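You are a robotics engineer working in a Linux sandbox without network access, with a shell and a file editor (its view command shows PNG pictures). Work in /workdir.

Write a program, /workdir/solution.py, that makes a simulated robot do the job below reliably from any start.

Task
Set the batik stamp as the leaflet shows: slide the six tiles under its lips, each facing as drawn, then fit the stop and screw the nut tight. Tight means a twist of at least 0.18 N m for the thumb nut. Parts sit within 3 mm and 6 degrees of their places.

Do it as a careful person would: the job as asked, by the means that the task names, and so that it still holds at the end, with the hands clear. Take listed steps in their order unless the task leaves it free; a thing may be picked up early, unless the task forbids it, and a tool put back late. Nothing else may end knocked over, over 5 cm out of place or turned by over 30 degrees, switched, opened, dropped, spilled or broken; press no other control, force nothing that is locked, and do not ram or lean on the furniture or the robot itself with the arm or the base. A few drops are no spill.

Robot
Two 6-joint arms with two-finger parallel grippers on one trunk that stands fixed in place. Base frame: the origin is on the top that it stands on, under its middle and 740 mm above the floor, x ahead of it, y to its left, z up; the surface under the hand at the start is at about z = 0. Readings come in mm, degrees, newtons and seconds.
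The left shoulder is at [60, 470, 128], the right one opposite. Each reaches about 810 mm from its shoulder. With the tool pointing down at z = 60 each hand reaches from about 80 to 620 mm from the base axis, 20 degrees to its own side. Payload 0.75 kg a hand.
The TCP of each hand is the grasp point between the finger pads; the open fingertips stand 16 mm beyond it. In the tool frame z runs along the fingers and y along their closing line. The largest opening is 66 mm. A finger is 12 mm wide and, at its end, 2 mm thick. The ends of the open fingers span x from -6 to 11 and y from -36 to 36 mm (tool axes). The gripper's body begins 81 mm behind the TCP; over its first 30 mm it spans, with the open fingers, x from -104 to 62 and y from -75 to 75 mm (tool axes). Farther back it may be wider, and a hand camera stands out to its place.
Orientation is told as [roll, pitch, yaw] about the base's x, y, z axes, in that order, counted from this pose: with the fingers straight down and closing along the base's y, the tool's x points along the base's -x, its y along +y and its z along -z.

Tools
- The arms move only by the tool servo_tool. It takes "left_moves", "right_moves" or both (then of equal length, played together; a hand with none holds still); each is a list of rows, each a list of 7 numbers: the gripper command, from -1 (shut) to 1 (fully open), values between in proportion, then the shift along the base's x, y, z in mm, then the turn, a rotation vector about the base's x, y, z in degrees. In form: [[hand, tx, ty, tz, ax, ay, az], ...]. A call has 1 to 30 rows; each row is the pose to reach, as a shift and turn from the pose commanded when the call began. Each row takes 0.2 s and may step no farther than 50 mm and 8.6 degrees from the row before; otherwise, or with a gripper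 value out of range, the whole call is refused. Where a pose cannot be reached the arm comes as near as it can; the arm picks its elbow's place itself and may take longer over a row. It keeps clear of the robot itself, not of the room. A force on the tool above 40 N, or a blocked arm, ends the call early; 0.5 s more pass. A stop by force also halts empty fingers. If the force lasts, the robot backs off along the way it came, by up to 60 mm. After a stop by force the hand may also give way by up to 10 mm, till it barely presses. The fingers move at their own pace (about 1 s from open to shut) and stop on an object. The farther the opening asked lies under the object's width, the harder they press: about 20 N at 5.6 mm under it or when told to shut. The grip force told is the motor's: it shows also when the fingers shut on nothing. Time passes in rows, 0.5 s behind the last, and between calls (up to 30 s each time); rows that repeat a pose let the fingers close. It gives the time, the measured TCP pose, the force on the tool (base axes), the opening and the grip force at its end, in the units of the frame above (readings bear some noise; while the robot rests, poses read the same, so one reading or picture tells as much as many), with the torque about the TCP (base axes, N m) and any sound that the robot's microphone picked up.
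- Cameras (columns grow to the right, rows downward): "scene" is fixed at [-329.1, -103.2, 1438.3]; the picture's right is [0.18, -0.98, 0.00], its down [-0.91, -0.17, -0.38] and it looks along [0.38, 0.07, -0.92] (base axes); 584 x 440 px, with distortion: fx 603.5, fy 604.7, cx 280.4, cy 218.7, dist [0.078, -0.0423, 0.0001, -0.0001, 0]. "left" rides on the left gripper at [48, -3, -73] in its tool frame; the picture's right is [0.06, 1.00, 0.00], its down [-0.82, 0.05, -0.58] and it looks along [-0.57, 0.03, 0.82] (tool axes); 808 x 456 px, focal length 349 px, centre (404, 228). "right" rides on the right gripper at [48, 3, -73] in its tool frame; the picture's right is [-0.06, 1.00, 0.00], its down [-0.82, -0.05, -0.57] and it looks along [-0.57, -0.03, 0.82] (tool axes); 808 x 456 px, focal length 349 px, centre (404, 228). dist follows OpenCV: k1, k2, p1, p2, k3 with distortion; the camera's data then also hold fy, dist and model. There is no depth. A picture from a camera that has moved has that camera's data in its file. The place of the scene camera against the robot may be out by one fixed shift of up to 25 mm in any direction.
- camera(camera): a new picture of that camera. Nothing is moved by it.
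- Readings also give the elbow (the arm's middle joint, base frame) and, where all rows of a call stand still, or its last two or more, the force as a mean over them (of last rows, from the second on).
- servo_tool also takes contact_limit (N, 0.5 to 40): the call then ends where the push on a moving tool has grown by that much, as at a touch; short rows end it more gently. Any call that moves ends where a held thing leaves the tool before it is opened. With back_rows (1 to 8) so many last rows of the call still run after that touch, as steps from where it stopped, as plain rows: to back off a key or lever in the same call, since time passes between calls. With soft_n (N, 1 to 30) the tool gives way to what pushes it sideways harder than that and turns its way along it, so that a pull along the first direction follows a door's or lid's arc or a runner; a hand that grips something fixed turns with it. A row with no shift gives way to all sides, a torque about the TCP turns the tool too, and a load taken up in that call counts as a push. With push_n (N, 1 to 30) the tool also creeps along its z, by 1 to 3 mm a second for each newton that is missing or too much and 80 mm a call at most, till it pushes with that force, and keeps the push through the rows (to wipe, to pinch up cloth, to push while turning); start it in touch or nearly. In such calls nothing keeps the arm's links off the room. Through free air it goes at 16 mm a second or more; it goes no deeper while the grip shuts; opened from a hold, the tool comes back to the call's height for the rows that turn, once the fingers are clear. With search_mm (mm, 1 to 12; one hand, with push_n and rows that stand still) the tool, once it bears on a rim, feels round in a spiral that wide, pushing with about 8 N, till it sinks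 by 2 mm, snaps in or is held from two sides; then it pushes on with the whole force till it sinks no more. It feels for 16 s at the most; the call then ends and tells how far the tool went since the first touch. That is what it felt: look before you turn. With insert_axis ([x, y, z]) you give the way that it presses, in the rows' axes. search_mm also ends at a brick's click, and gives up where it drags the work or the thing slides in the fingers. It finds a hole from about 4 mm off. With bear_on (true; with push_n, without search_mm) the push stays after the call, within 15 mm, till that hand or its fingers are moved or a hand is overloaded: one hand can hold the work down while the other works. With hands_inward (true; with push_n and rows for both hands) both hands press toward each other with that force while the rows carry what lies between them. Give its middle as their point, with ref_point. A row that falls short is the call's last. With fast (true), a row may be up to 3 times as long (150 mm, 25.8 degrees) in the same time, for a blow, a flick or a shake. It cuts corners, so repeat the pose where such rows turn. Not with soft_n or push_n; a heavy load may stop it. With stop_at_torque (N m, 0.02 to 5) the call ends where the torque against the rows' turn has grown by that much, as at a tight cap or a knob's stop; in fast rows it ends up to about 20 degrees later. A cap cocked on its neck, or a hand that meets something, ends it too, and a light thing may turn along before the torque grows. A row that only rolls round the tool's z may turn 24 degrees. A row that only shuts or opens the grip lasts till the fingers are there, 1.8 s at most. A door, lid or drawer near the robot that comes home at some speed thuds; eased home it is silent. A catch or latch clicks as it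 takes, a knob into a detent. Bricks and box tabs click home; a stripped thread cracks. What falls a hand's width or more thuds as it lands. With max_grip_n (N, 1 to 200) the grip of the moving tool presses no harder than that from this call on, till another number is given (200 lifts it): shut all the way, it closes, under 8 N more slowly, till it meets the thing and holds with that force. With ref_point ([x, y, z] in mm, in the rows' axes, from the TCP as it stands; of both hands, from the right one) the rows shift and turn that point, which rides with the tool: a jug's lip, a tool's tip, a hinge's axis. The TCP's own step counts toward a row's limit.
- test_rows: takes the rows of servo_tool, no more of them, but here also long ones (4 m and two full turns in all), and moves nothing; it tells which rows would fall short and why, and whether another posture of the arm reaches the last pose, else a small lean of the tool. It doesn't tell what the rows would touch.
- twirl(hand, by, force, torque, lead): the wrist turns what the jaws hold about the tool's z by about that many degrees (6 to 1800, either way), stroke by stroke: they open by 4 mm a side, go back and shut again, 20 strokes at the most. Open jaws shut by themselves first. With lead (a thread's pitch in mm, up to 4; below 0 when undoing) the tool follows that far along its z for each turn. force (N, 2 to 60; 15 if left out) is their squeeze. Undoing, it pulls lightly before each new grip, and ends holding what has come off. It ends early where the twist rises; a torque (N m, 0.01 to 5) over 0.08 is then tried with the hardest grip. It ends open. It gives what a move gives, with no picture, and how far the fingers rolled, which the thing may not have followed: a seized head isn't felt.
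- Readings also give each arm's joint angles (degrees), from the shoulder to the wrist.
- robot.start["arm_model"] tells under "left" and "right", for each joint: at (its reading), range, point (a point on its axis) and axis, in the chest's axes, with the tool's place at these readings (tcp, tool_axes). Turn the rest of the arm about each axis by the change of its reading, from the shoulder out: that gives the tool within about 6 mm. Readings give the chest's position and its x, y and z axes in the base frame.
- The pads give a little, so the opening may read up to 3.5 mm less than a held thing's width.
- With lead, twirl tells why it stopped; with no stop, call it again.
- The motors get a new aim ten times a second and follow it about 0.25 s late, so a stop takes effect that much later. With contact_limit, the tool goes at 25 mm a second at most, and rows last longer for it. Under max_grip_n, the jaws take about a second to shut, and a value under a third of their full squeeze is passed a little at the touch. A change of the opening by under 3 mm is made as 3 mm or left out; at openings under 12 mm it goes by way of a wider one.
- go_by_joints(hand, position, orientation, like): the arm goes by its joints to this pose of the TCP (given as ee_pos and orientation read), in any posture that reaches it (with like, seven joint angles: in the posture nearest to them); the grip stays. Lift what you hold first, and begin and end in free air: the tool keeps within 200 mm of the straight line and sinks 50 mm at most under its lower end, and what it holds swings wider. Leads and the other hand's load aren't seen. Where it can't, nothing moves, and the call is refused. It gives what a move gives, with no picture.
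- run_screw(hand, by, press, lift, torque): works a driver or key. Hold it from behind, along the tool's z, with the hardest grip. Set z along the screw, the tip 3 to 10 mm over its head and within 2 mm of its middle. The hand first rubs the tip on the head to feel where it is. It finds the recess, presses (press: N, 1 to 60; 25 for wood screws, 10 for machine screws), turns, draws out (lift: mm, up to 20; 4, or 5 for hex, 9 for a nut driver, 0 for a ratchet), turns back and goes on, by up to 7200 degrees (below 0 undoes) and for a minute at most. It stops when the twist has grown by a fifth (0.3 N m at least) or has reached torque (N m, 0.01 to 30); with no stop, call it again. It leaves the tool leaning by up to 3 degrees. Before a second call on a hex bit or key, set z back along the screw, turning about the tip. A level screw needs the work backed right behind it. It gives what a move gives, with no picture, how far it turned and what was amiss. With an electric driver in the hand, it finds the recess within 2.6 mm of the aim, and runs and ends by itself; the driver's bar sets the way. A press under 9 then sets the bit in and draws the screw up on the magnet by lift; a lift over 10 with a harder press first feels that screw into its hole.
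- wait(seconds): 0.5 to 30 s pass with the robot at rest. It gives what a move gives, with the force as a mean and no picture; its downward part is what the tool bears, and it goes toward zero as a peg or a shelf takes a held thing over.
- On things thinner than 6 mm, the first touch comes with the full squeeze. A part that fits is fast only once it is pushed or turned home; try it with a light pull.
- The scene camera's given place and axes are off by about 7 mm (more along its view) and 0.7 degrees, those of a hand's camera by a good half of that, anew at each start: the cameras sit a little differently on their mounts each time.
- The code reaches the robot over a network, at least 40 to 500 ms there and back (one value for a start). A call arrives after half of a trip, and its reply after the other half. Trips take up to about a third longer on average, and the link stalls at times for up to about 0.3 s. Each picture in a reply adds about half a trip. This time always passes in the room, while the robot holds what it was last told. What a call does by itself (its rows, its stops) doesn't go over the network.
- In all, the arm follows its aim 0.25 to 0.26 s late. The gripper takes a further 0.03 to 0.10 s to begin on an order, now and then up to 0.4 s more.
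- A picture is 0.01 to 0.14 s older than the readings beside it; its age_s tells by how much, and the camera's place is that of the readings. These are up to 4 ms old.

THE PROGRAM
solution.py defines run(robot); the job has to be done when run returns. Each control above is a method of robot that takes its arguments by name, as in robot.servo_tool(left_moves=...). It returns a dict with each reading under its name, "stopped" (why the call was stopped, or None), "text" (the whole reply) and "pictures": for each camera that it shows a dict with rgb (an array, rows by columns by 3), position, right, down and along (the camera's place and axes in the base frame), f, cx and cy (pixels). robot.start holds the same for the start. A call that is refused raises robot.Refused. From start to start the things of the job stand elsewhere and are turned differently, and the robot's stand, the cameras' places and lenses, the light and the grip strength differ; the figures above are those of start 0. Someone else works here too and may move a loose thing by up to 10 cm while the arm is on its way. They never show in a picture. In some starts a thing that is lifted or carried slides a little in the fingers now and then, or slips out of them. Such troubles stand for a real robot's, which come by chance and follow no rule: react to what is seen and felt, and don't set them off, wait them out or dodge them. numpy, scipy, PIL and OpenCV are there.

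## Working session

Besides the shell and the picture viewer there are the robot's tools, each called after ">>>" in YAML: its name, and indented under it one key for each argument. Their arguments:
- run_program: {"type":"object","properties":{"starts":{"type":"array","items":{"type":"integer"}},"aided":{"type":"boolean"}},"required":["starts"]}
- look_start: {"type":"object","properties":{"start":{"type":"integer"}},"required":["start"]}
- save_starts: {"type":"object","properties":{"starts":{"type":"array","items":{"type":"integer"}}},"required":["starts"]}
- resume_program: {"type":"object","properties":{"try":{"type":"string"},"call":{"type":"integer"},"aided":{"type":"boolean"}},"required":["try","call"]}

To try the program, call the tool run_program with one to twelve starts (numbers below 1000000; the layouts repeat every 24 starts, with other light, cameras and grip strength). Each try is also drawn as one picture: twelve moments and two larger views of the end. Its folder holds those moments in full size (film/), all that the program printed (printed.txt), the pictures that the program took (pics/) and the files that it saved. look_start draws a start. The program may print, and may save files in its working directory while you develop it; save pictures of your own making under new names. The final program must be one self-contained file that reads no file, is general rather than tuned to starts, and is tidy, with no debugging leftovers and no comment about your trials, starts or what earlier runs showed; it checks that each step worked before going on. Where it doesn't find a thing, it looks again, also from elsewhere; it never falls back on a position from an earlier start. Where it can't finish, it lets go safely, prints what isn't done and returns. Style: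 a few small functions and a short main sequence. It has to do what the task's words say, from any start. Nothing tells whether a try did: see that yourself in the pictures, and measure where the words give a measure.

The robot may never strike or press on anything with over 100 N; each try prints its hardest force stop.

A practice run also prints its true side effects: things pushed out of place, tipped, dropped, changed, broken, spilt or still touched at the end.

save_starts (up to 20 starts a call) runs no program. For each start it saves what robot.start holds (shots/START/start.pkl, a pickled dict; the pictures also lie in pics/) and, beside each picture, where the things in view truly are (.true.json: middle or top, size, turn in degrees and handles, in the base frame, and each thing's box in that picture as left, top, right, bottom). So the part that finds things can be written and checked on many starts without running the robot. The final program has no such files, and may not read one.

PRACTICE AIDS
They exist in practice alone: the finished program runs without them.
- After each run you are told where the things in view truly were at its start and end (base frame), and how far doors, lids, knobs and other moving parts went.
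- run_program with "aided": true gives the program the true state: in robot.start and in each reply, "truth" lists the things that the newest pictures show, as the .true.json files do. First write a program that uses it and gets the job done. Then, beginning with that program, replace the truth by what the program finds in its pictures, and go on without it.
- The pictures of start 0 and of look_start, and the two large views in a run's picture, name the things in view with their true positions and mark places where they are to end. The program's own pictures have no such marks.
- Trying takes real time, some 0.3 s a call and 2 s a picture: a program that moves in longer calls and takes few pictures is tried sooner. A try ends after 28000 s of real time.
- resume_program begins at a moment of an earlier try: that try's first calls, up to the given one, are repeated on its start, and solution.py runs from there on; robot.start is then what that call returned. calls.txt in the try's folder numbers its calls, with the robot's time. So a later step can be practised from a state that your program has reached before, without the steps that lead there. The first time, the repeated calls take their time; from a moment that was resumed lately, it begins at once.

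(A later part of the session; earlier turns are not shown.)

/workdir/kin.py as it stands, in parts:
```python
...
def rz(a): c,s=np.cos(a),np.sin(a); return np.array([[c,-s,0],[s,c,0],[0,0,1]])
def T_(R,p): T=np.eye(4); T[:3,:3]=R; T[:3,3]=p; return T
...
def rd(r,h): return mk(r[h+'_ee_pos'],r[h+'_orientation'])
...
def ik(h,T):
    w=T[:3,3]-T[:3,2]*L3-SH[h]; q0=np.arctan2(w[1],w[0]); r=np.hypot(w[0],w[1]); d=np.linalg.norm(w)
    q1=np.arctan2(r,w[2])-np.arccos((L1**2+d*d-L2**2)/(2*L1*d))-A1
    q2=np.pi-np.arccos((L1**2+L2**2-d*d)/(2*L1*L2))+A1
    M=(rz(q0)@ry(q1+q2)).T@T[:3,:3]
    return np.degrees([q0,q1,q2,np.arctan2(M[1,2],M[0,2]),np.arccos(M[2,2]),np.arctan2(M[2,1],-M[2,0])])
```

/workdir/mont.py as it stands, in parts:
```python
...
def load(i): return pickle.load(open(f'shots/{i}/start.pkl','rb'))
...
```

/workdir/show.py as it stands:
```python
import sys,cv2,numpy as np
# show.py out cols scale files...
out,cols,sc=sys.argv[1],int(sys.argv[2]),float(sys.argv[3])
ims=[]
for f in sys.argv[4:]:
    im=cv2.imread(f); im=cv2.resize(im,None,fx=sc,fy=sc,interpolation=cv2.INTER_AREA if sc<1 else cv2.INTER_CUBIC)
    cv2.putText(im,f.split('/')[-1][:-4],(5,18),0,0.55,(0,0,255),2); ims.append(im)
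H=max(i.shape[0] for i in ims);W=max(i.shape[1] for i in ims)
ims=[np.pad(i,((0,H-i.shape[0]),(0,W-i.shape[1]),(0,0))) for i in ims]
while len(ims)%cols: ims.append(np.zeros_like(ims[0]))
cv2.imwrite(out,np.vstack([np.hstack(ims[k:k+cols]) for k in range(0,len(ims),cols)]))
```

```bash
cd /workdir; python3 -c "
from kin import *
import pickle,cv2
np.set_printoptions(precision=2,suppress=True,linewidth=200,sign=' ',floatmode='fixed')
A=pickle.load(open(f'runs/004_start3/log.pkl','rb'))
for a in A[5:12]+A[95:113:2]: print(a['tag'],ik('right',a['cmd'])-ik('right',rd(a['r'],'right')),a['cmd'][:3,3]-a['r']['right_ee_pos'],a['r']['right_joint angles'],a['r']['left_ee_pos'])
P=[a['pic']['rgb'][...,::-1] for a in A if a['pic'] is not None]
print(len(P))
for i,p in enumerate(P): cv2.imwrite(f'v/p{i}.png',p)
"; python3 show.py v/a.png 2 1 v/p{1,33,35,37,41,43,49,50}.png
```

```text
j0 [ 0.13  0.36 -1.63 -0.22  0.72  0.15] [ 0.08  3.82  5.30] [82.3, 31.0, 0.0, 63.7, 0.2, 85.8, -9.2] [278.6, 312.5, 353.3]
j0 [-0.01  0.25 -1.39 -0.21  0.59  0.38] [ 1.27  3.17  5.00] [82.1, 31.1, 0.0, 63.5, 0.2, 86.0, -9.5] [278.6, 312.5, 353.3]
j0 [-0.00 -0.05 -0.75 -0.20  0.15  0.36] [ 1.05  2.20  4.30] [81.7, 31.4, 0.0, 63.0, 0.2, 86.3, -9.5] [278.6, 312.5, 353.3]
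j0 [-0.07 -0.03 -1.12 -0.13  0.72  0.17] [ 1.33  1.61  6.10] [81.4, 31.4, 0.0, 63.3, 0.1, 85.7, -9.3] [278.6, 312.5, 353.3]
j0 [ 0.08  0.03 -1.25 -0.23  0.77  0.20] [ 0.40  2.10  6.20] [80.8, 31.4, 0.0, 63.3, 0.2, 85.8, -9.3] [278.5, 312.5, 353.3]
j0 [-0.13  0.01 -1.18 -0.00  0.57  0.04] [ 1.57  2.37  6.10] [80.6, 31.4, 0.0, 63.3, 0.0, 86.0, -9.2] [278.5, 312.5, 353.3]
j0 [-0.05 -0.04 -1.10 -0.12  0.61  0.10] [ 1.24  1.91  6.10] [80.2, 31.4, 0.0, 63.3, 0.1, 85.9, -9.2] [278.5, 312.5, 353.3]
j5 [ 0.04 -0.56 -0.79 -0.11  0.43  0.35] [ 0.30  1.50  9.00] [80.9, 31.9, 0.0, 63.0, 0.1, 86.0, -5.5] [278.9, 312.9, 352.6]
j5 [ 0.06 -0.48 -0.88 -0.20  0.53 -0.22] [ 0.40  1.50  8.80] [80.9, 31.8, 0.0, 63.0, 0.1, 86.1, -6.9] [278.9, 312.9, 352.7]
j5 [ 0.05 -0.46 -0.90 -0.08  0.53 -0.35] [ 0.10  1.60  8.70] [80.9, 31.8, 0.0, 63.0, 0.1, 86.1, -8.8] [278.9, 312.9, 352.7]
j5 [ 0.03 -0.45 -0.87 -0.05  0.50 -0.37] [ 0.20  1.60  8.50] [80.9, 31.8, 0.0, 63.0, 0.1, 86.1, -10.8] [278.8, 312.8, 352.7]
j5 [ 0.04 -0.47 -0.80 -0.21  0.40  0.16] [ 0.60  1.60  8.30] [80.9, 31.8, 0.0, 63.0, 0.2, 86.1, -13.3] [278.8, 312.8, 352.8]
j5 [ 0.05 -0.40 -0.89 -0.25  0.53  0.56] [ 0.70  1.50  8.20] [80.9, 31.8, 0.0, 63.0, 0.2, 86.1, -11.7] [278.8, 312.8, 352.8]
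j5 [ 0.06 -0.45 -0.78 -0.07  0.40 -0.04] [-0.00  1.60  8.00] [80.9, 31.8, 0.0, 63.0, 0.0, 86.1, -9.1] [278.8, 312.8, 352.8]
j5 [ 0.05 -0.44 -0.77 -0.09  0.39  0.36] [ 0.10  1.60  7.90] [80.9, 31.8, 0.0, 63.0, 0.1, 86.1, -7.4] [278.8, 312.8, 352.8]
j5 [ 0.05 -0.37 -0.90 -0.23  0.54  0.27] [ 0.60  1.50  7.90] [80.9, 31.8, 0.0, 63.0, 0.2, 86.0, -5.4] [278.7, 312.8, 352.9]
51
```

View /workdir/v/a.png

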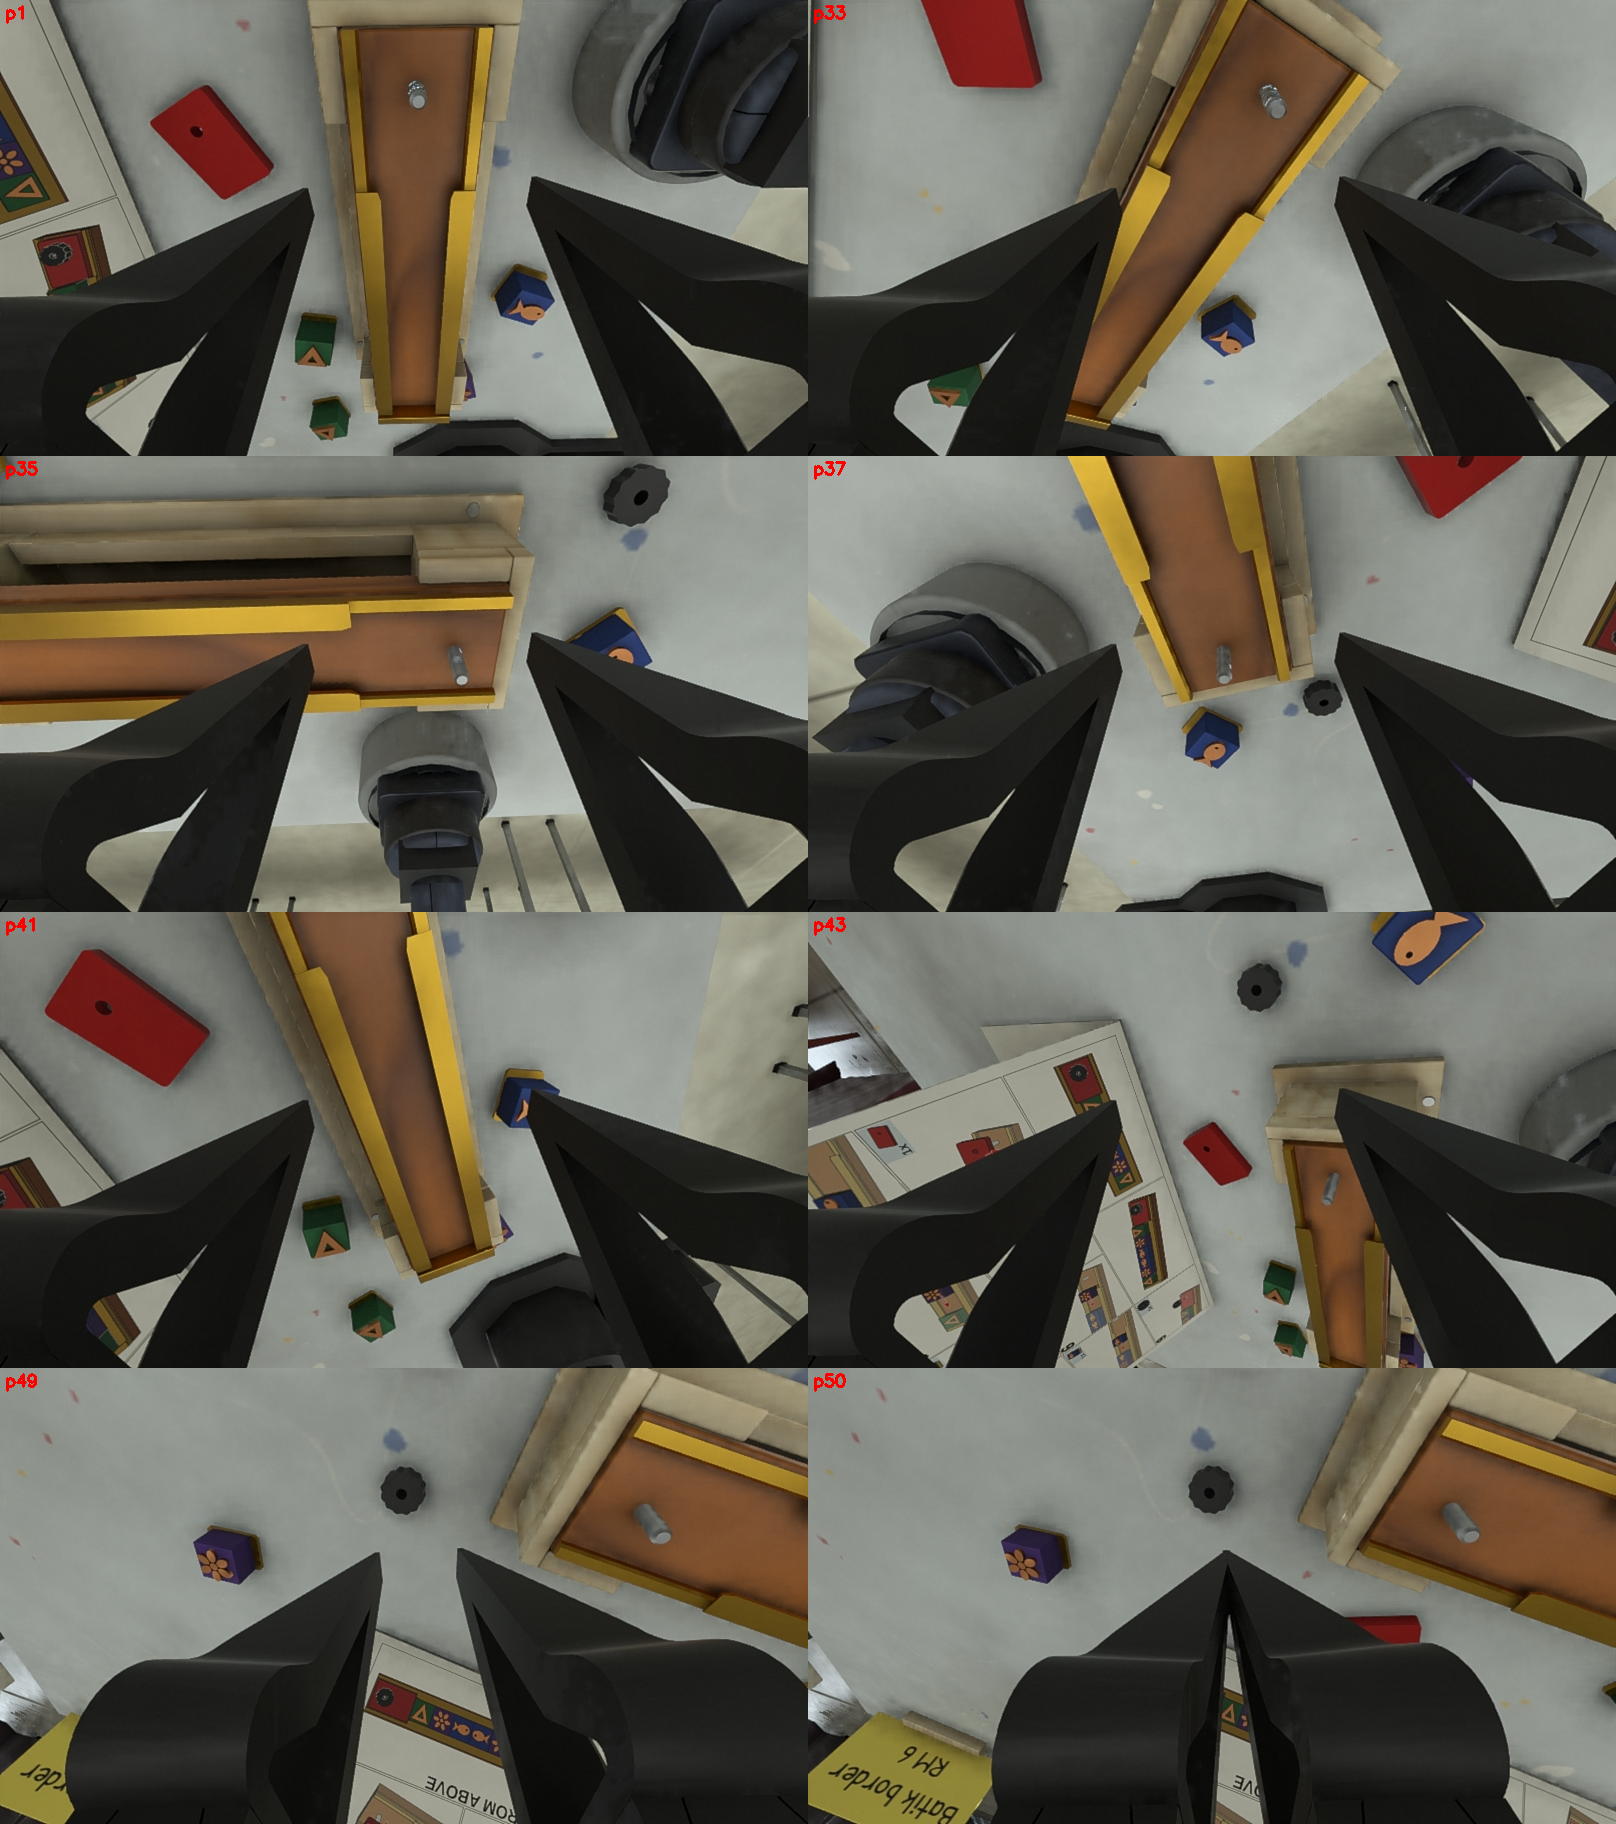

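```bash
cd /workdir; cat > crop.py <<'E'
import sys,cv2,numpy as np
# crop.py out cols scale  file:x0,y0,w,h ...
out,cols,sc=sys.argv[1],int(sys.argv[2]),float(sys.argv[3]); ims=[]
for a in sys.argv[4:]:
    f,b=a.split(':'); x,y,w,h=map(int,b.split(','))
    im=cv2.imread(f)[y:y+h,x:x+w]; im=cv2.resize(im,None,fx=sc,fy=sc,interpolation=cv2.INTER_CUBIC)
    im=(255*(im/255.)**0.8).astype('u1')
    for u in range((x+19)//20*20,x+w,20): X=int((u-x+.5)*sc); cv2.line(im,(X,0),(X,6),(0,0,255)); cv2.putText(im,str(u),(X-12,17),0,0.35,(0,0,255))
    for v in range((y+19)//20*20,y+h,20): Y=int((v-y+.5)*sc); cv2.line(im,(0,Y),(6,Y),(0,0,255)); cv2.putText(im,str(v),(8,Y+4),0,0.35,(0,0,255))
    ims.append(im)
H=max(i.shape[0] for i in ims);W=max(i.shape[1] for i in ims)
ims=[np.pad(i,((0,H-i.shape[0]+4),(0,W-i.shape[1]+4),(0,0))) for i in ims]
while len(ims)%cols: ims.append(np.zeros_like(ims[0]))
cv2.imwrite(out,np.vstack([np.hstack(ims[k:k+cols]) for k in range(0,len(ims),cols)]))
E
python3 crop.py v/a.png 2 3.5 v/p1.png:310,10,220,220 v/p35.png:320,80,220,220 v/p41.png:350,270,220,120 runs/003_start3/pics/012_left.png:230,20,220,160
```

```text
(no output)
```

View /workdir/v/a.png

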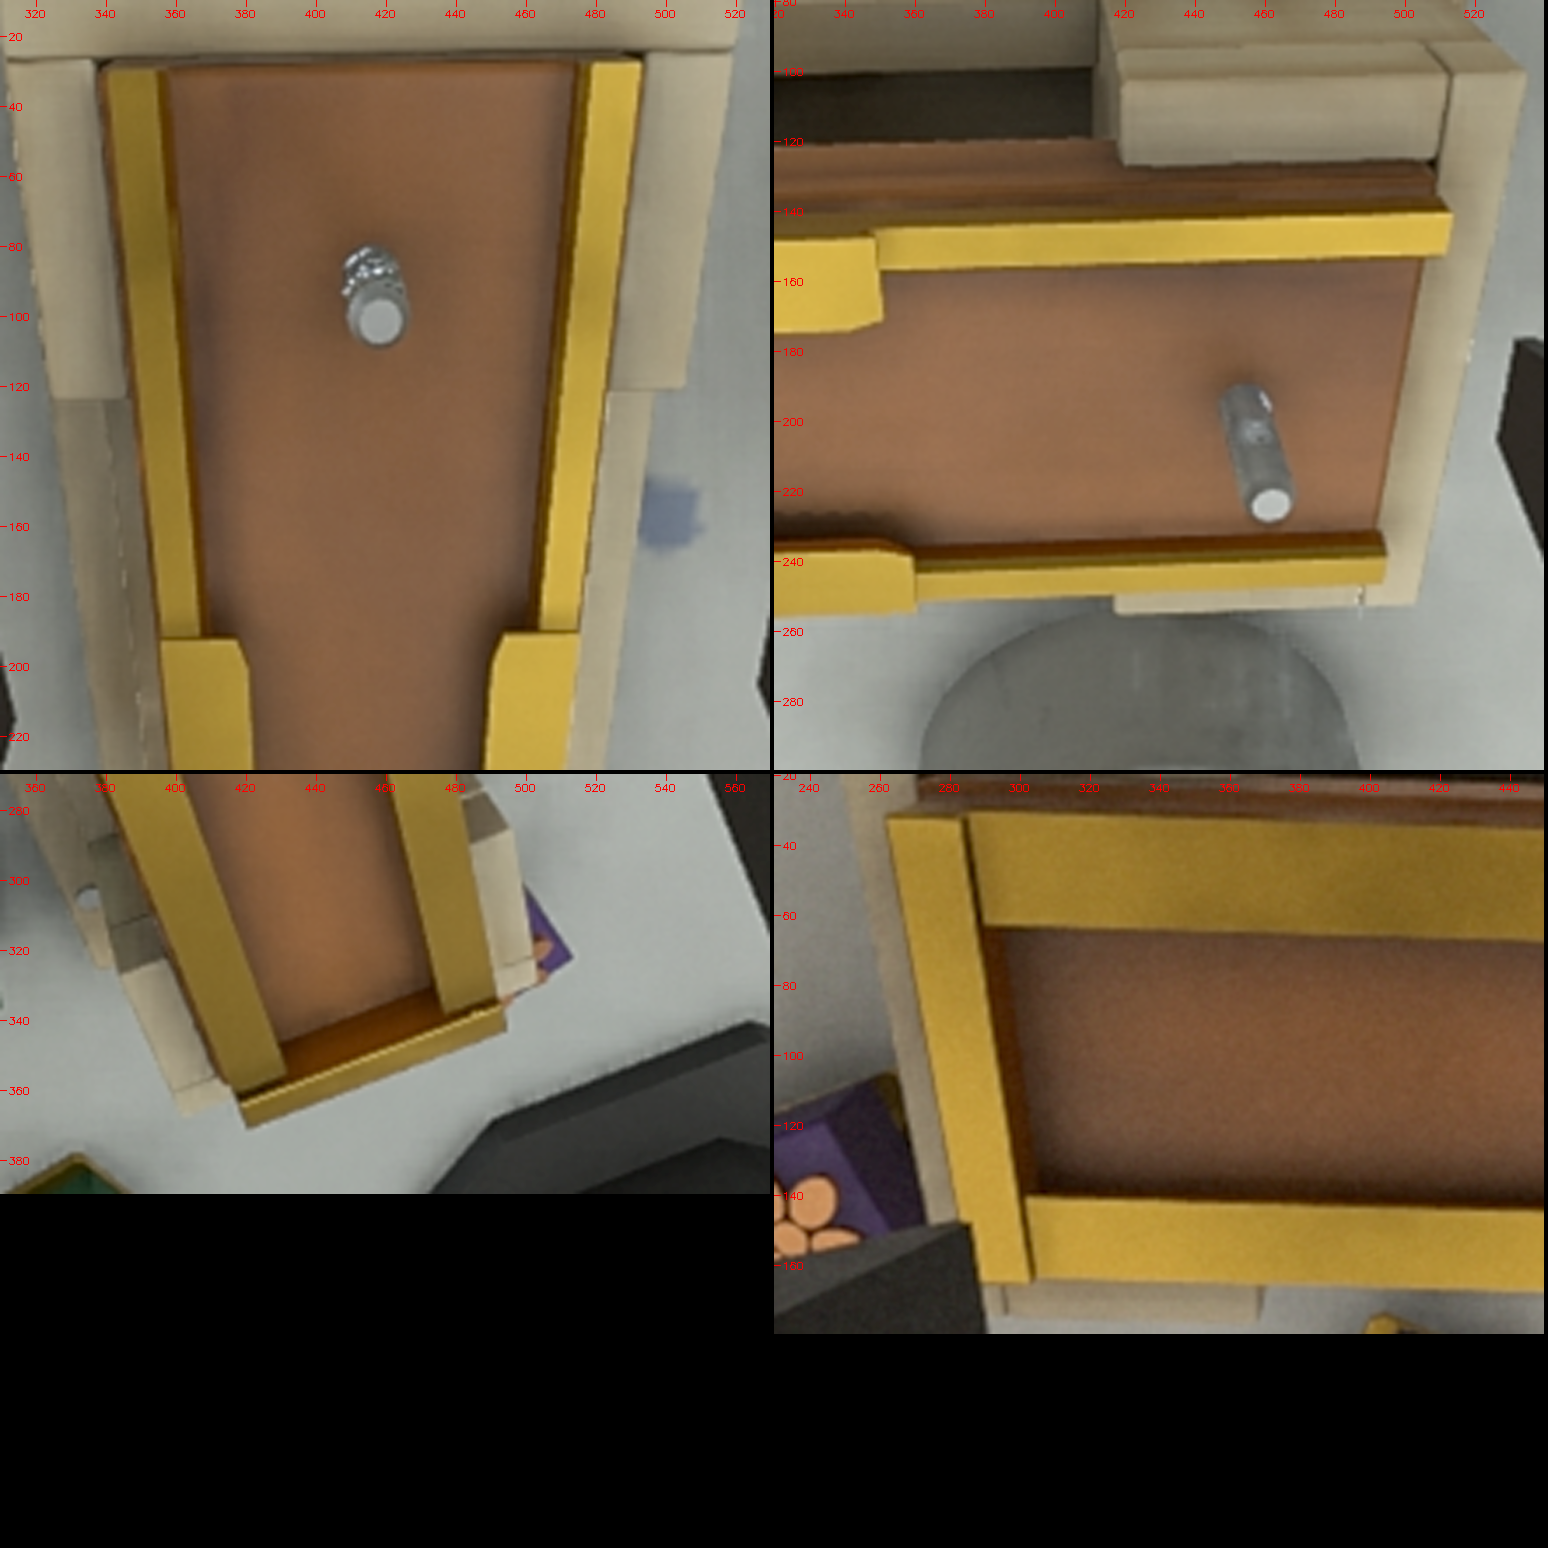

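```bash
cd /workdir; cat > ba.py <<'E'
from kin import *
import pickle,cv2
from scipy.optimize import least_squares
np.set_printoptions(precision=2,suppress=True,linewidth=200)
A=[a for a in pickle.load(open('runs/004_start3/log.pkl','rb')) if a['pic'] is not None]
B=[r['pictures']['left'] for t,r in pickle.load(open('runs/003_start3/log.pkl','rb')) if t=='pic' and 'left' in r['pictures']]
names='zr zl zw zf yo yi yl yc xl xc xw xs'.split(); g0=[66,68,72,62,26,21,15.5,17,63,58,-117,105]
def obs(g):
    zr,zl,zw,zf,yo,yi,yl,yc,xl,xc,xw,xs=g
    return [(A[1]['pic'],[((125,yo,zr),(341,29.5)),((125,yi,zr),(356,29.5)),((125,-yi,zr),(479.5,27.5)),((125,-yo,zr),(493.5,27.5)),((xl,yo,zl),(356,192.3)),((xl,yc,zl),(377.5,192.3)),((xc,yl,zl),(380.5,200)),((xl,-yc,zl),(453.5,190.5)),((xl,-yo,zl),(475.5,190)),((xs,0,87),(418,101.5)),((-125,yo,zw),(379,423)),((-125,-yo,zw),(449,423))]),
    (A[35]['pic'],[((125,yo,zr),(513.3,140.3)),((125,yi,zr),(512.7,152.3)),((125,-yi,zr),(494.7,238)),((125,-yo,zr),(494.3,245.3)),((125,-yi,zf),(493.3,231.3)),((xl,yo,zl),(348.7,147.3)),((xl,yc,zl),(350.7,171.5)),((xc,yl,zl),(340,174)),((xl,-yc,zl),(359.7,239)),((xc,-yl,zl),(349.3,236)),((xl,-yo,zl),(360.3,254)),((xs,0,87),(461.7,224)),((xs,0,zf),(454,196))]),
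    (A[41]['pic'],[((xw,yo,zw),(418.3,363.3)),((-125,yo,zw),(420.5,370.7)),((-125,-yo,zw),(494.7,342.7)),((xw,-yo,zw),(492.7,336)),((xw,yl,zl),(431.3,355)),((xw,-yl,zl),(476.7,338)),((xl,yo,zl),(298,62)),((xl,-yo,zl),(432,19))]),
    (B[3],[((-125,yo,zw),(262.5,31.5)),((xw,yo,zw),(283.5,32)),((xw,-yo,zw),(303,164.5)),((-125,-yo,zw),(289,164.5)),((xw,yl,zl),(290.5,62.7)),((xw,-yl,zl),(302,140)),((xl,yo,zl),(773,75)) ][:-1]),
    ]
def camT(p): return T_(np.array([p['right'],p['down'],p['along']]).T,p['position'])
S=T_(rz(-np.pi/2),[140,100,0])
def res(x):
    o=[]
    for k,(p,L) in enumerate(obs(x[:12])):
        d=x[12+6*k:18+6*k]; M=T_(Rot.from_rotvec(d[:3]).as_matrix(),d[3:])@np.linalg.inv(camT(p))@S
        P=np.array([a for a,b in L])@M[:3,:3].T+M[:3,3]
        o.append((P[:,:2]/P[:,2:]*p['f']+[p['cx']-.5,p['cy']-.5]-[b for a,b in L]).ravel()); o.append(d*[1,1,1,.01,.01,.01])
    return np.concatenate(o)
r=least_squares(res,np.r_[g0,np.zeros(24)])
print(dict(zip(names,r.x.round(2).tolist()))); print(r.fun.round(1)); print(r.x[12:].reshape(-1,6)*[57.3,57.3,57.3,1,1,1])
E
python3 ba.py
```

```text
{'zr': 71.06, 'zl': 73.1, 'zw': 75.91, 'zf': 67.11, 'yo': 25.78, 'yi': 20.91, 'yl': 15.39, 'yc': 16.45, 'xl': 63.97, 'xc': 59.8, 'xw': -118.14, 'xs': 105.08}
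[ 0.   0.1 -0.6 -0.1 -0.4  0.2 -0.  -0.   0.2 -0.4  0.2 -0.6  0.2  0.1  0.5  0.3  0.2  0.5  0.2  0.1 -0.6  0.3  0.2 -0.3 -0.  -0.   0.   0.1  0.1  0.1  0.8  0.  -0.9  0.1  0.7 -0.5 -0.5  0.3 -0.1
  0.8 -0.4  0.8  0.3 -0.5  0.2 -0.1 -0.7 -0.8 -0.2  0.6  0.6  0.   0.3 -0.1 -0.3 -0.7  0.  -0.   0.   0.   0.1  0.1 -0.4  0.7 -0.1 -0.5 -0.4 -0.1  0.4  0.   0.6 -0.2 -0.3  0.3  0.2  0.3 -0.1 -0.3
 -0.  -0.   0.   0.1  0.1  0.1  0.4 -0.2 -0.3  0.4  1.   0.3 -0.9 -0.3 -0.3 -0.2  0.  -0.   0.1 -0.  -0.   0.   0.1  0. ]
[[-0.27 -1.46  2.34  7.53  9.03  8.72]
 [ 1.74 -2.23  1.74  4.56 10.25  7.15]
 [-0.73 -1.9   2.75 10.21  6.1  11.65]
 [ 4.8  -0.07 -0.74  3.35 11.32  3.07]]
```

```bash
cd /workdir; cat > vis.py <<'E'
import cv2
from kin import *
inv=np.linalg.inv
def camT(p): return T_(np.array([p['right'],p['down'],p['along']]).T,p['position'])
def ap(T,P): return np.asarray(P,float)@T[:3,:3].T+T[:3,3]
def se3(d): return T_(Rot.from_rotvec(d[3:]).as_matrix(),d[:3])
def log3(T): return np.r_[T[:3,3],Rot.from_matrix(T[:3,:3]).as_rotvec()]
class View:
    def __init__(s,p):
        s.p=p; s.f=p['f']; s.c=np.array([p['cx']-.5,p['cy']-.5])
        im=p['rgb'].astype('f4'); px=im[::6,::6].reshape(-1,3); mx=px.max(1)
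        g=px[(mx>70)&(mx<250)&(px.min(1)>.72*mx)]; g=np.median(g,0) if len(g)>50 else np.full(3,140.)
        s.im=cv2.GaussianBlur(im*(150/g).astype('f4'),(0,0),.7)
        s.dark=cv2.morphologyEx(((s.im.max(2)<70)&(np.ptp(s.im,axis=2)<16)).astype('u1'),cv2.MORPH_OPEN,np.ones((5,5),'u1'))
        s.dark=cv2.dilate(s.dark,np.ones((7,7),'u1'))
    def px(s,Q): return Q[...,:2]/np.maximum(Q[...,2:],1)*s.f+s.c
def outline(pts,step,closed=True,skip=()):
    "samples along a ccw polygon: points, tangents, outward"
    pts=np.array(pts,float); P=[];D=[]
    for k in range(len(pts)-(not closed)):
        if k in skip: continue
        a,b=pts[k],pts[(k+1)%len(pts)]; L=np.linalg.norm(b-a); st=step if L>15 else step/3
        n=max(1,int(L/st)); m=min(.8/L,.4)
        t=m+(1-2*m)*(np.arange(n)+.5)/n
        P.append(a+t[:,None]*(b-a)); D.append(np.tile((b-a)/L,(n,1)))
    return np.vstack(P),np.vstack(D)
def stamp_model(g):
    zr,zl,zw,yo,yi,yl,yc,xl,xc,xw,xe=g
    out=[]
    for s in (1,-1):
        for pts,z,skip in (([(xe,yi),(xe,yo),(xl+1,yo),(xl+1,yi)],zr,(2,)),([(xl,yi-1),(xl,yc),(xc,yl),(xw+2,yl),(xw+2,yo),(xl,yo)][::-1],zl,(1,5))):
            a=outline([(x,y,z) for x,y in pts],3,skip=skip) if 0 else None
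            P=np.array([(x,y*s,z) for x,y in pts]); 
            out.append((P,skip,s))
    out.append((np.array([(xw,-yo,zw),(xw,yo,zw),(-xe,yo,zw),(-xe,-yo,zw)]),(),1))
    return out
G0=np.array([71,73,76,25.8,20.8,15.4,16.5,64,60,-118,125.])
def sample(polys,counts):
    P=[];D=[];k=0
    for pts,skip,s in polys:
        for i in range(len(pts)):
            if i in skip: continue
            a,b=pts[i],pts[(i+1)%len(pts)]; L=np.linalg.norm(b-a)
            if k>=len(counts): counts.append(max(2,int(L/(3 if L>15 else 1))))
            n=counts[k];k+=1; m=min(1/L,.3); t=m+(1-2*m)*(np.arange(n)+.5)/n
            P.append(a+t[:,None]*(b-a)); D.append(np.tile(s*(b-a)/L,(n,1)))
    return np.vstack(P),np.vstack(D)
def measure(v,M,P,D,ch,R):
    Q=ap(M,P); u=v.px(Q); t=v.px(ap(M,P+D*.1))-u; t/=np.linalg.norm(t,axis=1,keepdims=True)+1e-9
    n=np.c_[-t[:,1],t[:,0]]
    s=np.arange(-R-1,R+1.01,.5); g=u[:,None]+s[None,:,None]*n[:,None]
    C=v.im@np.array(ch,'f4')
    pr=sum(cv2.remap(C,(g[...,0]+k*t[:,:1]).astype('f4'),(g[...,1]+k*t[:,1:]).astype('f4'),cv2.INTER_LINEAR,borderMode=cv2.BORDER_REPLICATE) for k in(-1,0,1))/3
    d=pr[:,:-2]-pr[:,2:]; s=s[1:-1]
    pk=(d[:,1:-1]>=d[:,:-2])&(d[:,1:-1]>d[:,2:])
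    sc=np.where(pk,d[:,1:-1],0)*np.exp(-.5*(s[1:-1]/R)**2); i=sc.argmax(1)+1; r=np.arange(len(P))
    a,b,c=d[r,i-1],d[r,i],d[r,i+1]; off=s[i]+.25*(a-c)/np.minimum(a-2*b+c,-1e-6)
    m=u+off[:,None]*n; H,W=C.shape
    ok=(sc.max(1)>5)&(Q[:,2]>20)&(m[:,0]>3)&(m[:,0]<W-4)&(m[:,1]>3)&(m[:,1]<H-4)
    mi=np.clip(np.nan_to_num(m).round().astype(int),0,[W-1,H-1]); ok&=v.dark[mi[:,1],mi[:,0]]==0
    return m,n,ok
def fit(v,M,P,D,ch,Rs=(24,16,10,6,4,3,2.5),sig=(20,.1)):
    M0=M.copy(); W0=np.repeat(1/np.array(sig),3)
    for R in Rs:
        m,n,ok=measure(v,M,P,D,ch,R); p,m,n=P[ok],m[ok],n[ok]
        for it in range(4):
            Q=ap(M,p); e=((m-v.px(Q))*n).sum(1)
            gq=np.c_[n*v.f/Q[:,2:],-(n*Q[:,:2]).sum(1)*v.f/Q[:,2]**2]@M[:3,:3]
            J=np.c_[gq,np.cross(p,gq)]; w=1/(1+(e/(R/5))**2)**2/(R/2.5)**2
            M=M@se3(np.linalg.solve(J.T@(J*w[:,None])+np.diag(W0**2),J.T@(w*e)-W0**2*log3(inv(M0)@M)))
    return M,e,(ok,m,n)
E
cat > t1.py <<'E'
from vis import *
import pickle
from scipy.optimize import least_squares
np.set_printoptions(precision=2,suppress=True,linewidth=200,sign=' ',floatmode='fixed')
S=T_(rz(-np.pi/2),[140,100,0])
def polys(g):
    zr,zl,zw,yo,yi,yl,yc,xl,xc,xw,xe=g; out=[]
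    for s in (1,-1):
        for pts,z,skip in (([(xe,yi),(xe,yo),(xl+3,yo),(xl+3,yi)],zr,(2,)),([(xl,yc),(xl,yi),(xl,yo),(xw+2,yo),(xw+2,yl),(xc,yl)],zl,(1,3))):
            out.append((np.array([(x,y*s,z) for x,y in pts]),skip,s))
    out.append((np.array([(xw,-yo,zw),(xw,-yl,zw),(xw,yl,zw),(xw,yo,zw),(-125,yo,zw),(-125,-yo,zw)]),(0,2),1))
    return out
cnt=[]; P,D=sample(polys(G0),cnt); print(len(P))
def coarse(v,M):
    best=None
    for dx in(-20,0,20):
      for dy in (-20,-10,0,10,20):
        m,e,(ok,_,_)=fit(v,M@se3([dx,dy,0,0,0,0]),P,D,(0,1,-1)); sc=(abs(e)<.7).sum()
        if best is None or sc>best[0]: best=(sc,m)
    return best[1]
if __name__=='__main__':
  out={}
  for st in (3,27):
    A=[a for a in pickle.load(open(f'runs/004_start{st}/log.pkl','rb')) if a['pic'] is not None]; prev=None; out[st]=[]
    for i,a in enumerate(A[:47]):
        v=View(a['pic']); C=camT(a['pic'])
        M=coarse(v,inv(C)@S) if (i<2 or i>31) else inv(C@prev)@S
        M,e,(ok,m,n)=fit(v,M,P,D,(0,1,-1),Rs=(10,6,4,3,2.5,2))
        prev=inv(C)@S@inv(M); T=rd(a['r'],'right'); Tt=S@inv(M)@inv(C)@T
        print(st,i,a['tag'],ok.sum(),(abs(e)<.7).sum(),'%.2f'%np.median(abs(e)),Tt[:3,3]-T[:3,3],Rot.from_matrix(Tt[:3,:3]@T[:3,:3].T).as_rotvec(degrees=True)) if st==3 and i<32 and i%1==0 or i>31 or i<3 else 0
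        out[st].append(dict(M=M,ok=ok,m=m,n=n,e=e,C=C,T=T,tag=a['tag'],cmd=a['cmd'],q=a['r']['right_joint angles']))
  pickle.dump(out,open('fits.pkl','wb'))
E
time python3 t1.py
```

```text
379
3 0 a 379 370 0.19 [  4.61 -12.92  -2.08] [ 0.36  0.34  2.83]
3 1 a 366 345 0.22 [  5.03 -12.87   0.96] [ 0.01 -0.04  2.77]
3 2 j0 366 347 0.25 [  5.85 -12.99   1.07] [ 0.02  0.20  2.77]
3 3 j0 362 342 0.24 [  5.07 -13.08   1.17] [ 0.00 -0.06  2.78]
3 4 j0 366 333 0.28 [  5.18 -13.10   2.06] [-0.15  0.34  2.75]
3 5 j0 369 338 0.22 [  5.23 -13.04   1.28] [-0.01  0.08  2.79]
3 6 j0 361 339 0.21 [  5.71 -12.66   1.02] [-0.01  0.13  2.75]
3 7 j1 356 327 0.25 [  4.91 -12.87   1.78] [-0.13 -0.40  2.72]
3 8 j1 360 331 0.24 [  4.79 -12.87   1.83] [-0.11 -0.33  2.75]
3 9 j1 370 349 0.24 [  5.21 -13.22   0.92] [ 0.04  0.01  2.80]
3 10 j1 366 330 0.22 [  5.00 -12.84   1.31] [-0.01 -0.10  2.81]
3 11 j1 331 304 0.20 [  4.94 -12.72   2.12] [-0.34 -0.33  2.78]
3 12 j2 324 310 0.21 [  5.40 -12.50   1.97] [-0.26  0.28  2.76]
3 13 j2 361 336 0.23 [  4.56 -12.82   1.79] [-0.15 -0.56  2.75]
3 14 j2 355 333 0.23 [  5.19 -12.65   1.09] [-0.05  0.11  2.80]
3 15 j2 359 326 0.21 [  4.45 -12.94   1.46] [-0.11 -0.81  2.76]
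3 16 j2 334 324 0.19 [  5.49 -12.60   1.92] [-0.26  0.35  2.77]
3 17 j3 352 330 0.19 [  5.72 -12.94   1.24] [ 0.20  0.44  2.81]
3 18 j3 361 328 0.22 [  4.83 -13.04   1.48] [-0.03 -0.35  2.76]
3 19 j3 363 329 0.29 [  4.39 -13.14   2.10] [-0.30 -0.37  2.78]
3 20 j3 360 336 0.27 [  4.62 -12.97   1.74] [-0.12 -0.45  2.77]
3 21 j3 359 330 0.19 [  5.58 -13.23   0.92] [ 0.18  0.19  2.80]
3 22 j4 364 331 0.22 [  5.04 -12.93   1.77] [ 0.03  0.03  2.79]
3 23 j4 361 332 0.23 [  4.89 -13.01   1.58] [-0.06 -0.16  2.78]
3 24 j4 344 322 0.22 [  5.19 -12.48   0.91] [-0.08 -0.17  2.78]
3 25 j4 353 326 0.23 [  5.32 -12.71   1.29] [-0.07  0.05  2.80]
3 26 j4 362 327 0.23 [  4.71 -12.84   1.64] [-0.02 -0.02  2.79]
3 27 j5 364 346 0.22 [  4.79 -13.29   1.34] [ 0.02  0.03  2.77]
3 28 j5 361 338 0.21 [  5.12 -13.05   1.32] [-0.01  0.08  2.79]
3 29 j5 362 337 0.24 [  5.62 -12.72   1.58] [-0.08  0.08  2.79]
3 30 j5 361 334 0.23 [  5.01 -13.16   1.31] [ 0.00  0.03  2.79]
3 31 j5 363 344 0.18 [  4.83 -13.43   1.27] [ 0.05  0.25  2.77]
3 32 v 296 284 0.20 [  1.17 -14.00   2.30] [-0.38  0.63  2.83]
3 33 v 257 226 0.22 [  8.96 -10.04   2.37] [ 0.12  0.15  2.47]
3 34 v 154 138 0.15 [10.44 -4.59  2.03] [-0.23  0.61  2.65]
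3 35 v 234 204 0.23 [ 9.44  0.53  1.44] [-0.09  0.88  2.53]
3 36 v 173 152 0.15 [ 2.76  5.69  2.02] [-0.50  0.77  2.62]
3 37 v 140 132 0.11 [-0.75  5.72  1.34] [-0.93  1.19  2.68]
3 38 v 189 175 0.18 [-0.61  5.82  0.98] [-1.09  1.31  3.00]
3 39 v 264 246 0.14 [ 11.44   0.75   0.32] [-0.40  1.35  2.91]
3 40 v 322 294 0.22 [  3.87 -13.86   1.93] [-0.01  0.70  2.85]
3 41 v 303 255 0.28 [  4.41 -14.12   1.94] [ 0.80  0.35  3.16]
3 42 v 303 269 0.28 [  4.37 -14.23   1.88] [ 0.83  0.34  3.15]
3 43 v 243 235 0.11 [  3.28 -15.78   2.59] [-1.83  0.87  2.08]
3 44 v 134 134 0.15 [  4.25 -11.42   1.97] [-0.80  2.57  2.54]
3 45 v 253 226 0.17 [  4.21 -13.29  -3.83] [-0.44  0.57  2.25]
3 46 v 76 70 0.11 [-5.72 -9.33  8.27] [-3.09  2.17  2.34]
27 0 a 379 378 0.14 [-0.64 -2.00 -2.99] [ 0.30  1.05  2.65]
27 1 a 361 346 0.20 [-0.04 -1.62 -0.15] [-0.00  1.11  2.56]
27 2 j0 353 332 0.18 [ 0.24 -1.64  0.16] [-0.07  1.15  2.61]
27 32 v 306 278 0.17 [ 1.73 -1.61  0.64] [-0.09  1.27  2.61]
27 33 v 294 252 0.16 [-1.76 -2.62  0.75] [-0.39  0.22  2.45]
27 34 v 181 137 0.20 [-2.59 -4.18  0.65] [-0.12  0.62  2.34]
27 35 v 188 166 0.19 [-1.91 -4.96  0.59] [-1.21  1.21  2.66]
27 36 v 156 122 0.15 [-0.02 -6.77  1.07] [-0.91  0.98  2.53]
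27 37 v 126 92 0.11 [ 1.75 -7.02  0.99] [-1.04  0.90  2.52]
27 38 v 175 166 0.12 [ 2.30 -7.48  0.11] [-0.81  1.09  2.77]
27 39 v 231 197 0.15 [-0.33 -4.24 -0.26] [-0.92  2.37  2.81]
27 40 v 312 290 0.20 [ 0.82 -1.75  0.42] [ 0.07  1.25  2.67]
27 41 v 273 265 0.15 [ 1.82  1.88  1.21] [ 0.16  1.20  3.01]
27 42 v 273 268 0.16 [ 1.76  1.62  1.19] [ 0.23  1.17  3.00]
27 43 v 257 248 0.15 [ 1.21 -3.14 -1.18] [-1.47  1.02  1.92]
27 44 v 142 142 0.14 [-0.64 -0.50 -0.81] [-1.04  1.51  2.12]
27 45 v 260 256 0.13 [ 0.55 -0.77 -1.41] [-0.51  0.23  2.16]
27 46 v 41 41 0.03 [ 1.07 -4.90 11.64] [-0.71 -0.10  2.29]
real	0m16.469s
user	0m15.496s
sys	0m0.316s
```

```bash
cd /workdir; cat > t2.py <<'E'
from t1 import *
F=pickle.load(open('fits.pkl','rb'))
class V: f=349.4; c=np.array([403.5,227.5]); px=View.px
v=V()
for st in (3,27):
    L=[F[st][i] for i in [0,1]+list(range(32,46))]
    def res(x):
        g=np.r_[71,x[:9],125]; P,D=sample(polys(g),cnt); o=[]
        for k,f in enumerate(L):
            M=f['M']@se3(x[10+6*k:16+6*k]); ok=f['ok']
            o.append(((f['m'][ok]-v.px(ap(M,P[ok])))*f['n'][ok]).sum(1)-x[9])
        return np.concatenate(o)
    r=least_squares(res,np.r_[G0[1:10],0,np.zeros(6*len(L))],loss='cauchy',f_scale=.4)
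    print(dict(zip('zl zw yo yi yl yc xl xc xw bias'.split(),r.x[:10].round(2).tolist())),np.median(abs(r.fun)))
E
time python3 t2.py
```

```text
379Traceback (most recent call last):
  File "/workdir/t2.py", line 13, in <module>
    r=least_squares(res,np.r_[G0[1:10],0,np.zeros(6*len(L))],loss='cauchy',f_scale=.4)
    return func(*args, **kwargs)
    vector_fun = VectorFunction(
        fun_wrapped,
    ...<6 lines>...
        workers=workers
    )
    self._update_fun()
    ~~~~~~~~~~~~~~~~^^
    self.f = self.fun_wrapped(xp_copy(self.x))
             ~~~~~~~~~~~~~~~~^^^^^^^^^^^^^^^^^
    return np.atleast_1d(self.fun(x))
                         ~~~~~~~~^^^
    return self.f(x, *self.args, **self.kwargs)
           ~~~~~~^^^^^^^^^^^^^^^^^^^^^^^^^^^^^^
  File "/workdir/t2.py", line 11, in res
    o.append(((f['m'][ok]-v.px(ap(M,P[ok])))*f['n'][ok]).sum(1)-x[9])
               ~~~~~~^^^^
IndexError: boolean index did not match indexed array along axis 0; size of axis is 366 but size of corresponding boolean axis is 379

real	0m0.584s
user	0m0.635s
sys	0m0.106s
```

```bash
cd /workdir; sed -i "s/f\['m'\]\[ok\]/f['m']/; s/f\['n'\]\[ok\]/f['n']/" t2.py; time python3 t2.py
```

```text
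379
{'zl': 73.14, 'zw': 74.77, 'yo': 25.87, 'yi': 20.93, 'yl': 15.21, 'yc': 16.51, 'xl': 64.19, 'xc': 60.22, 'xw': -116.61, 'bias': -0.02} 0.11801408811962191
{'zl': 73.29, 'zw': 74.92, 'yo': 25.8, 'yi': 21.17, 'yl': 15.31, 'yc': 16.55, 'xl': 64.06, 'xc': 60.13, 'xw': -117.24, 'bias': 0.03} 0.09408142340145026
real	0m5.399s
user	0m9.126s
sys	0m0.126s
```

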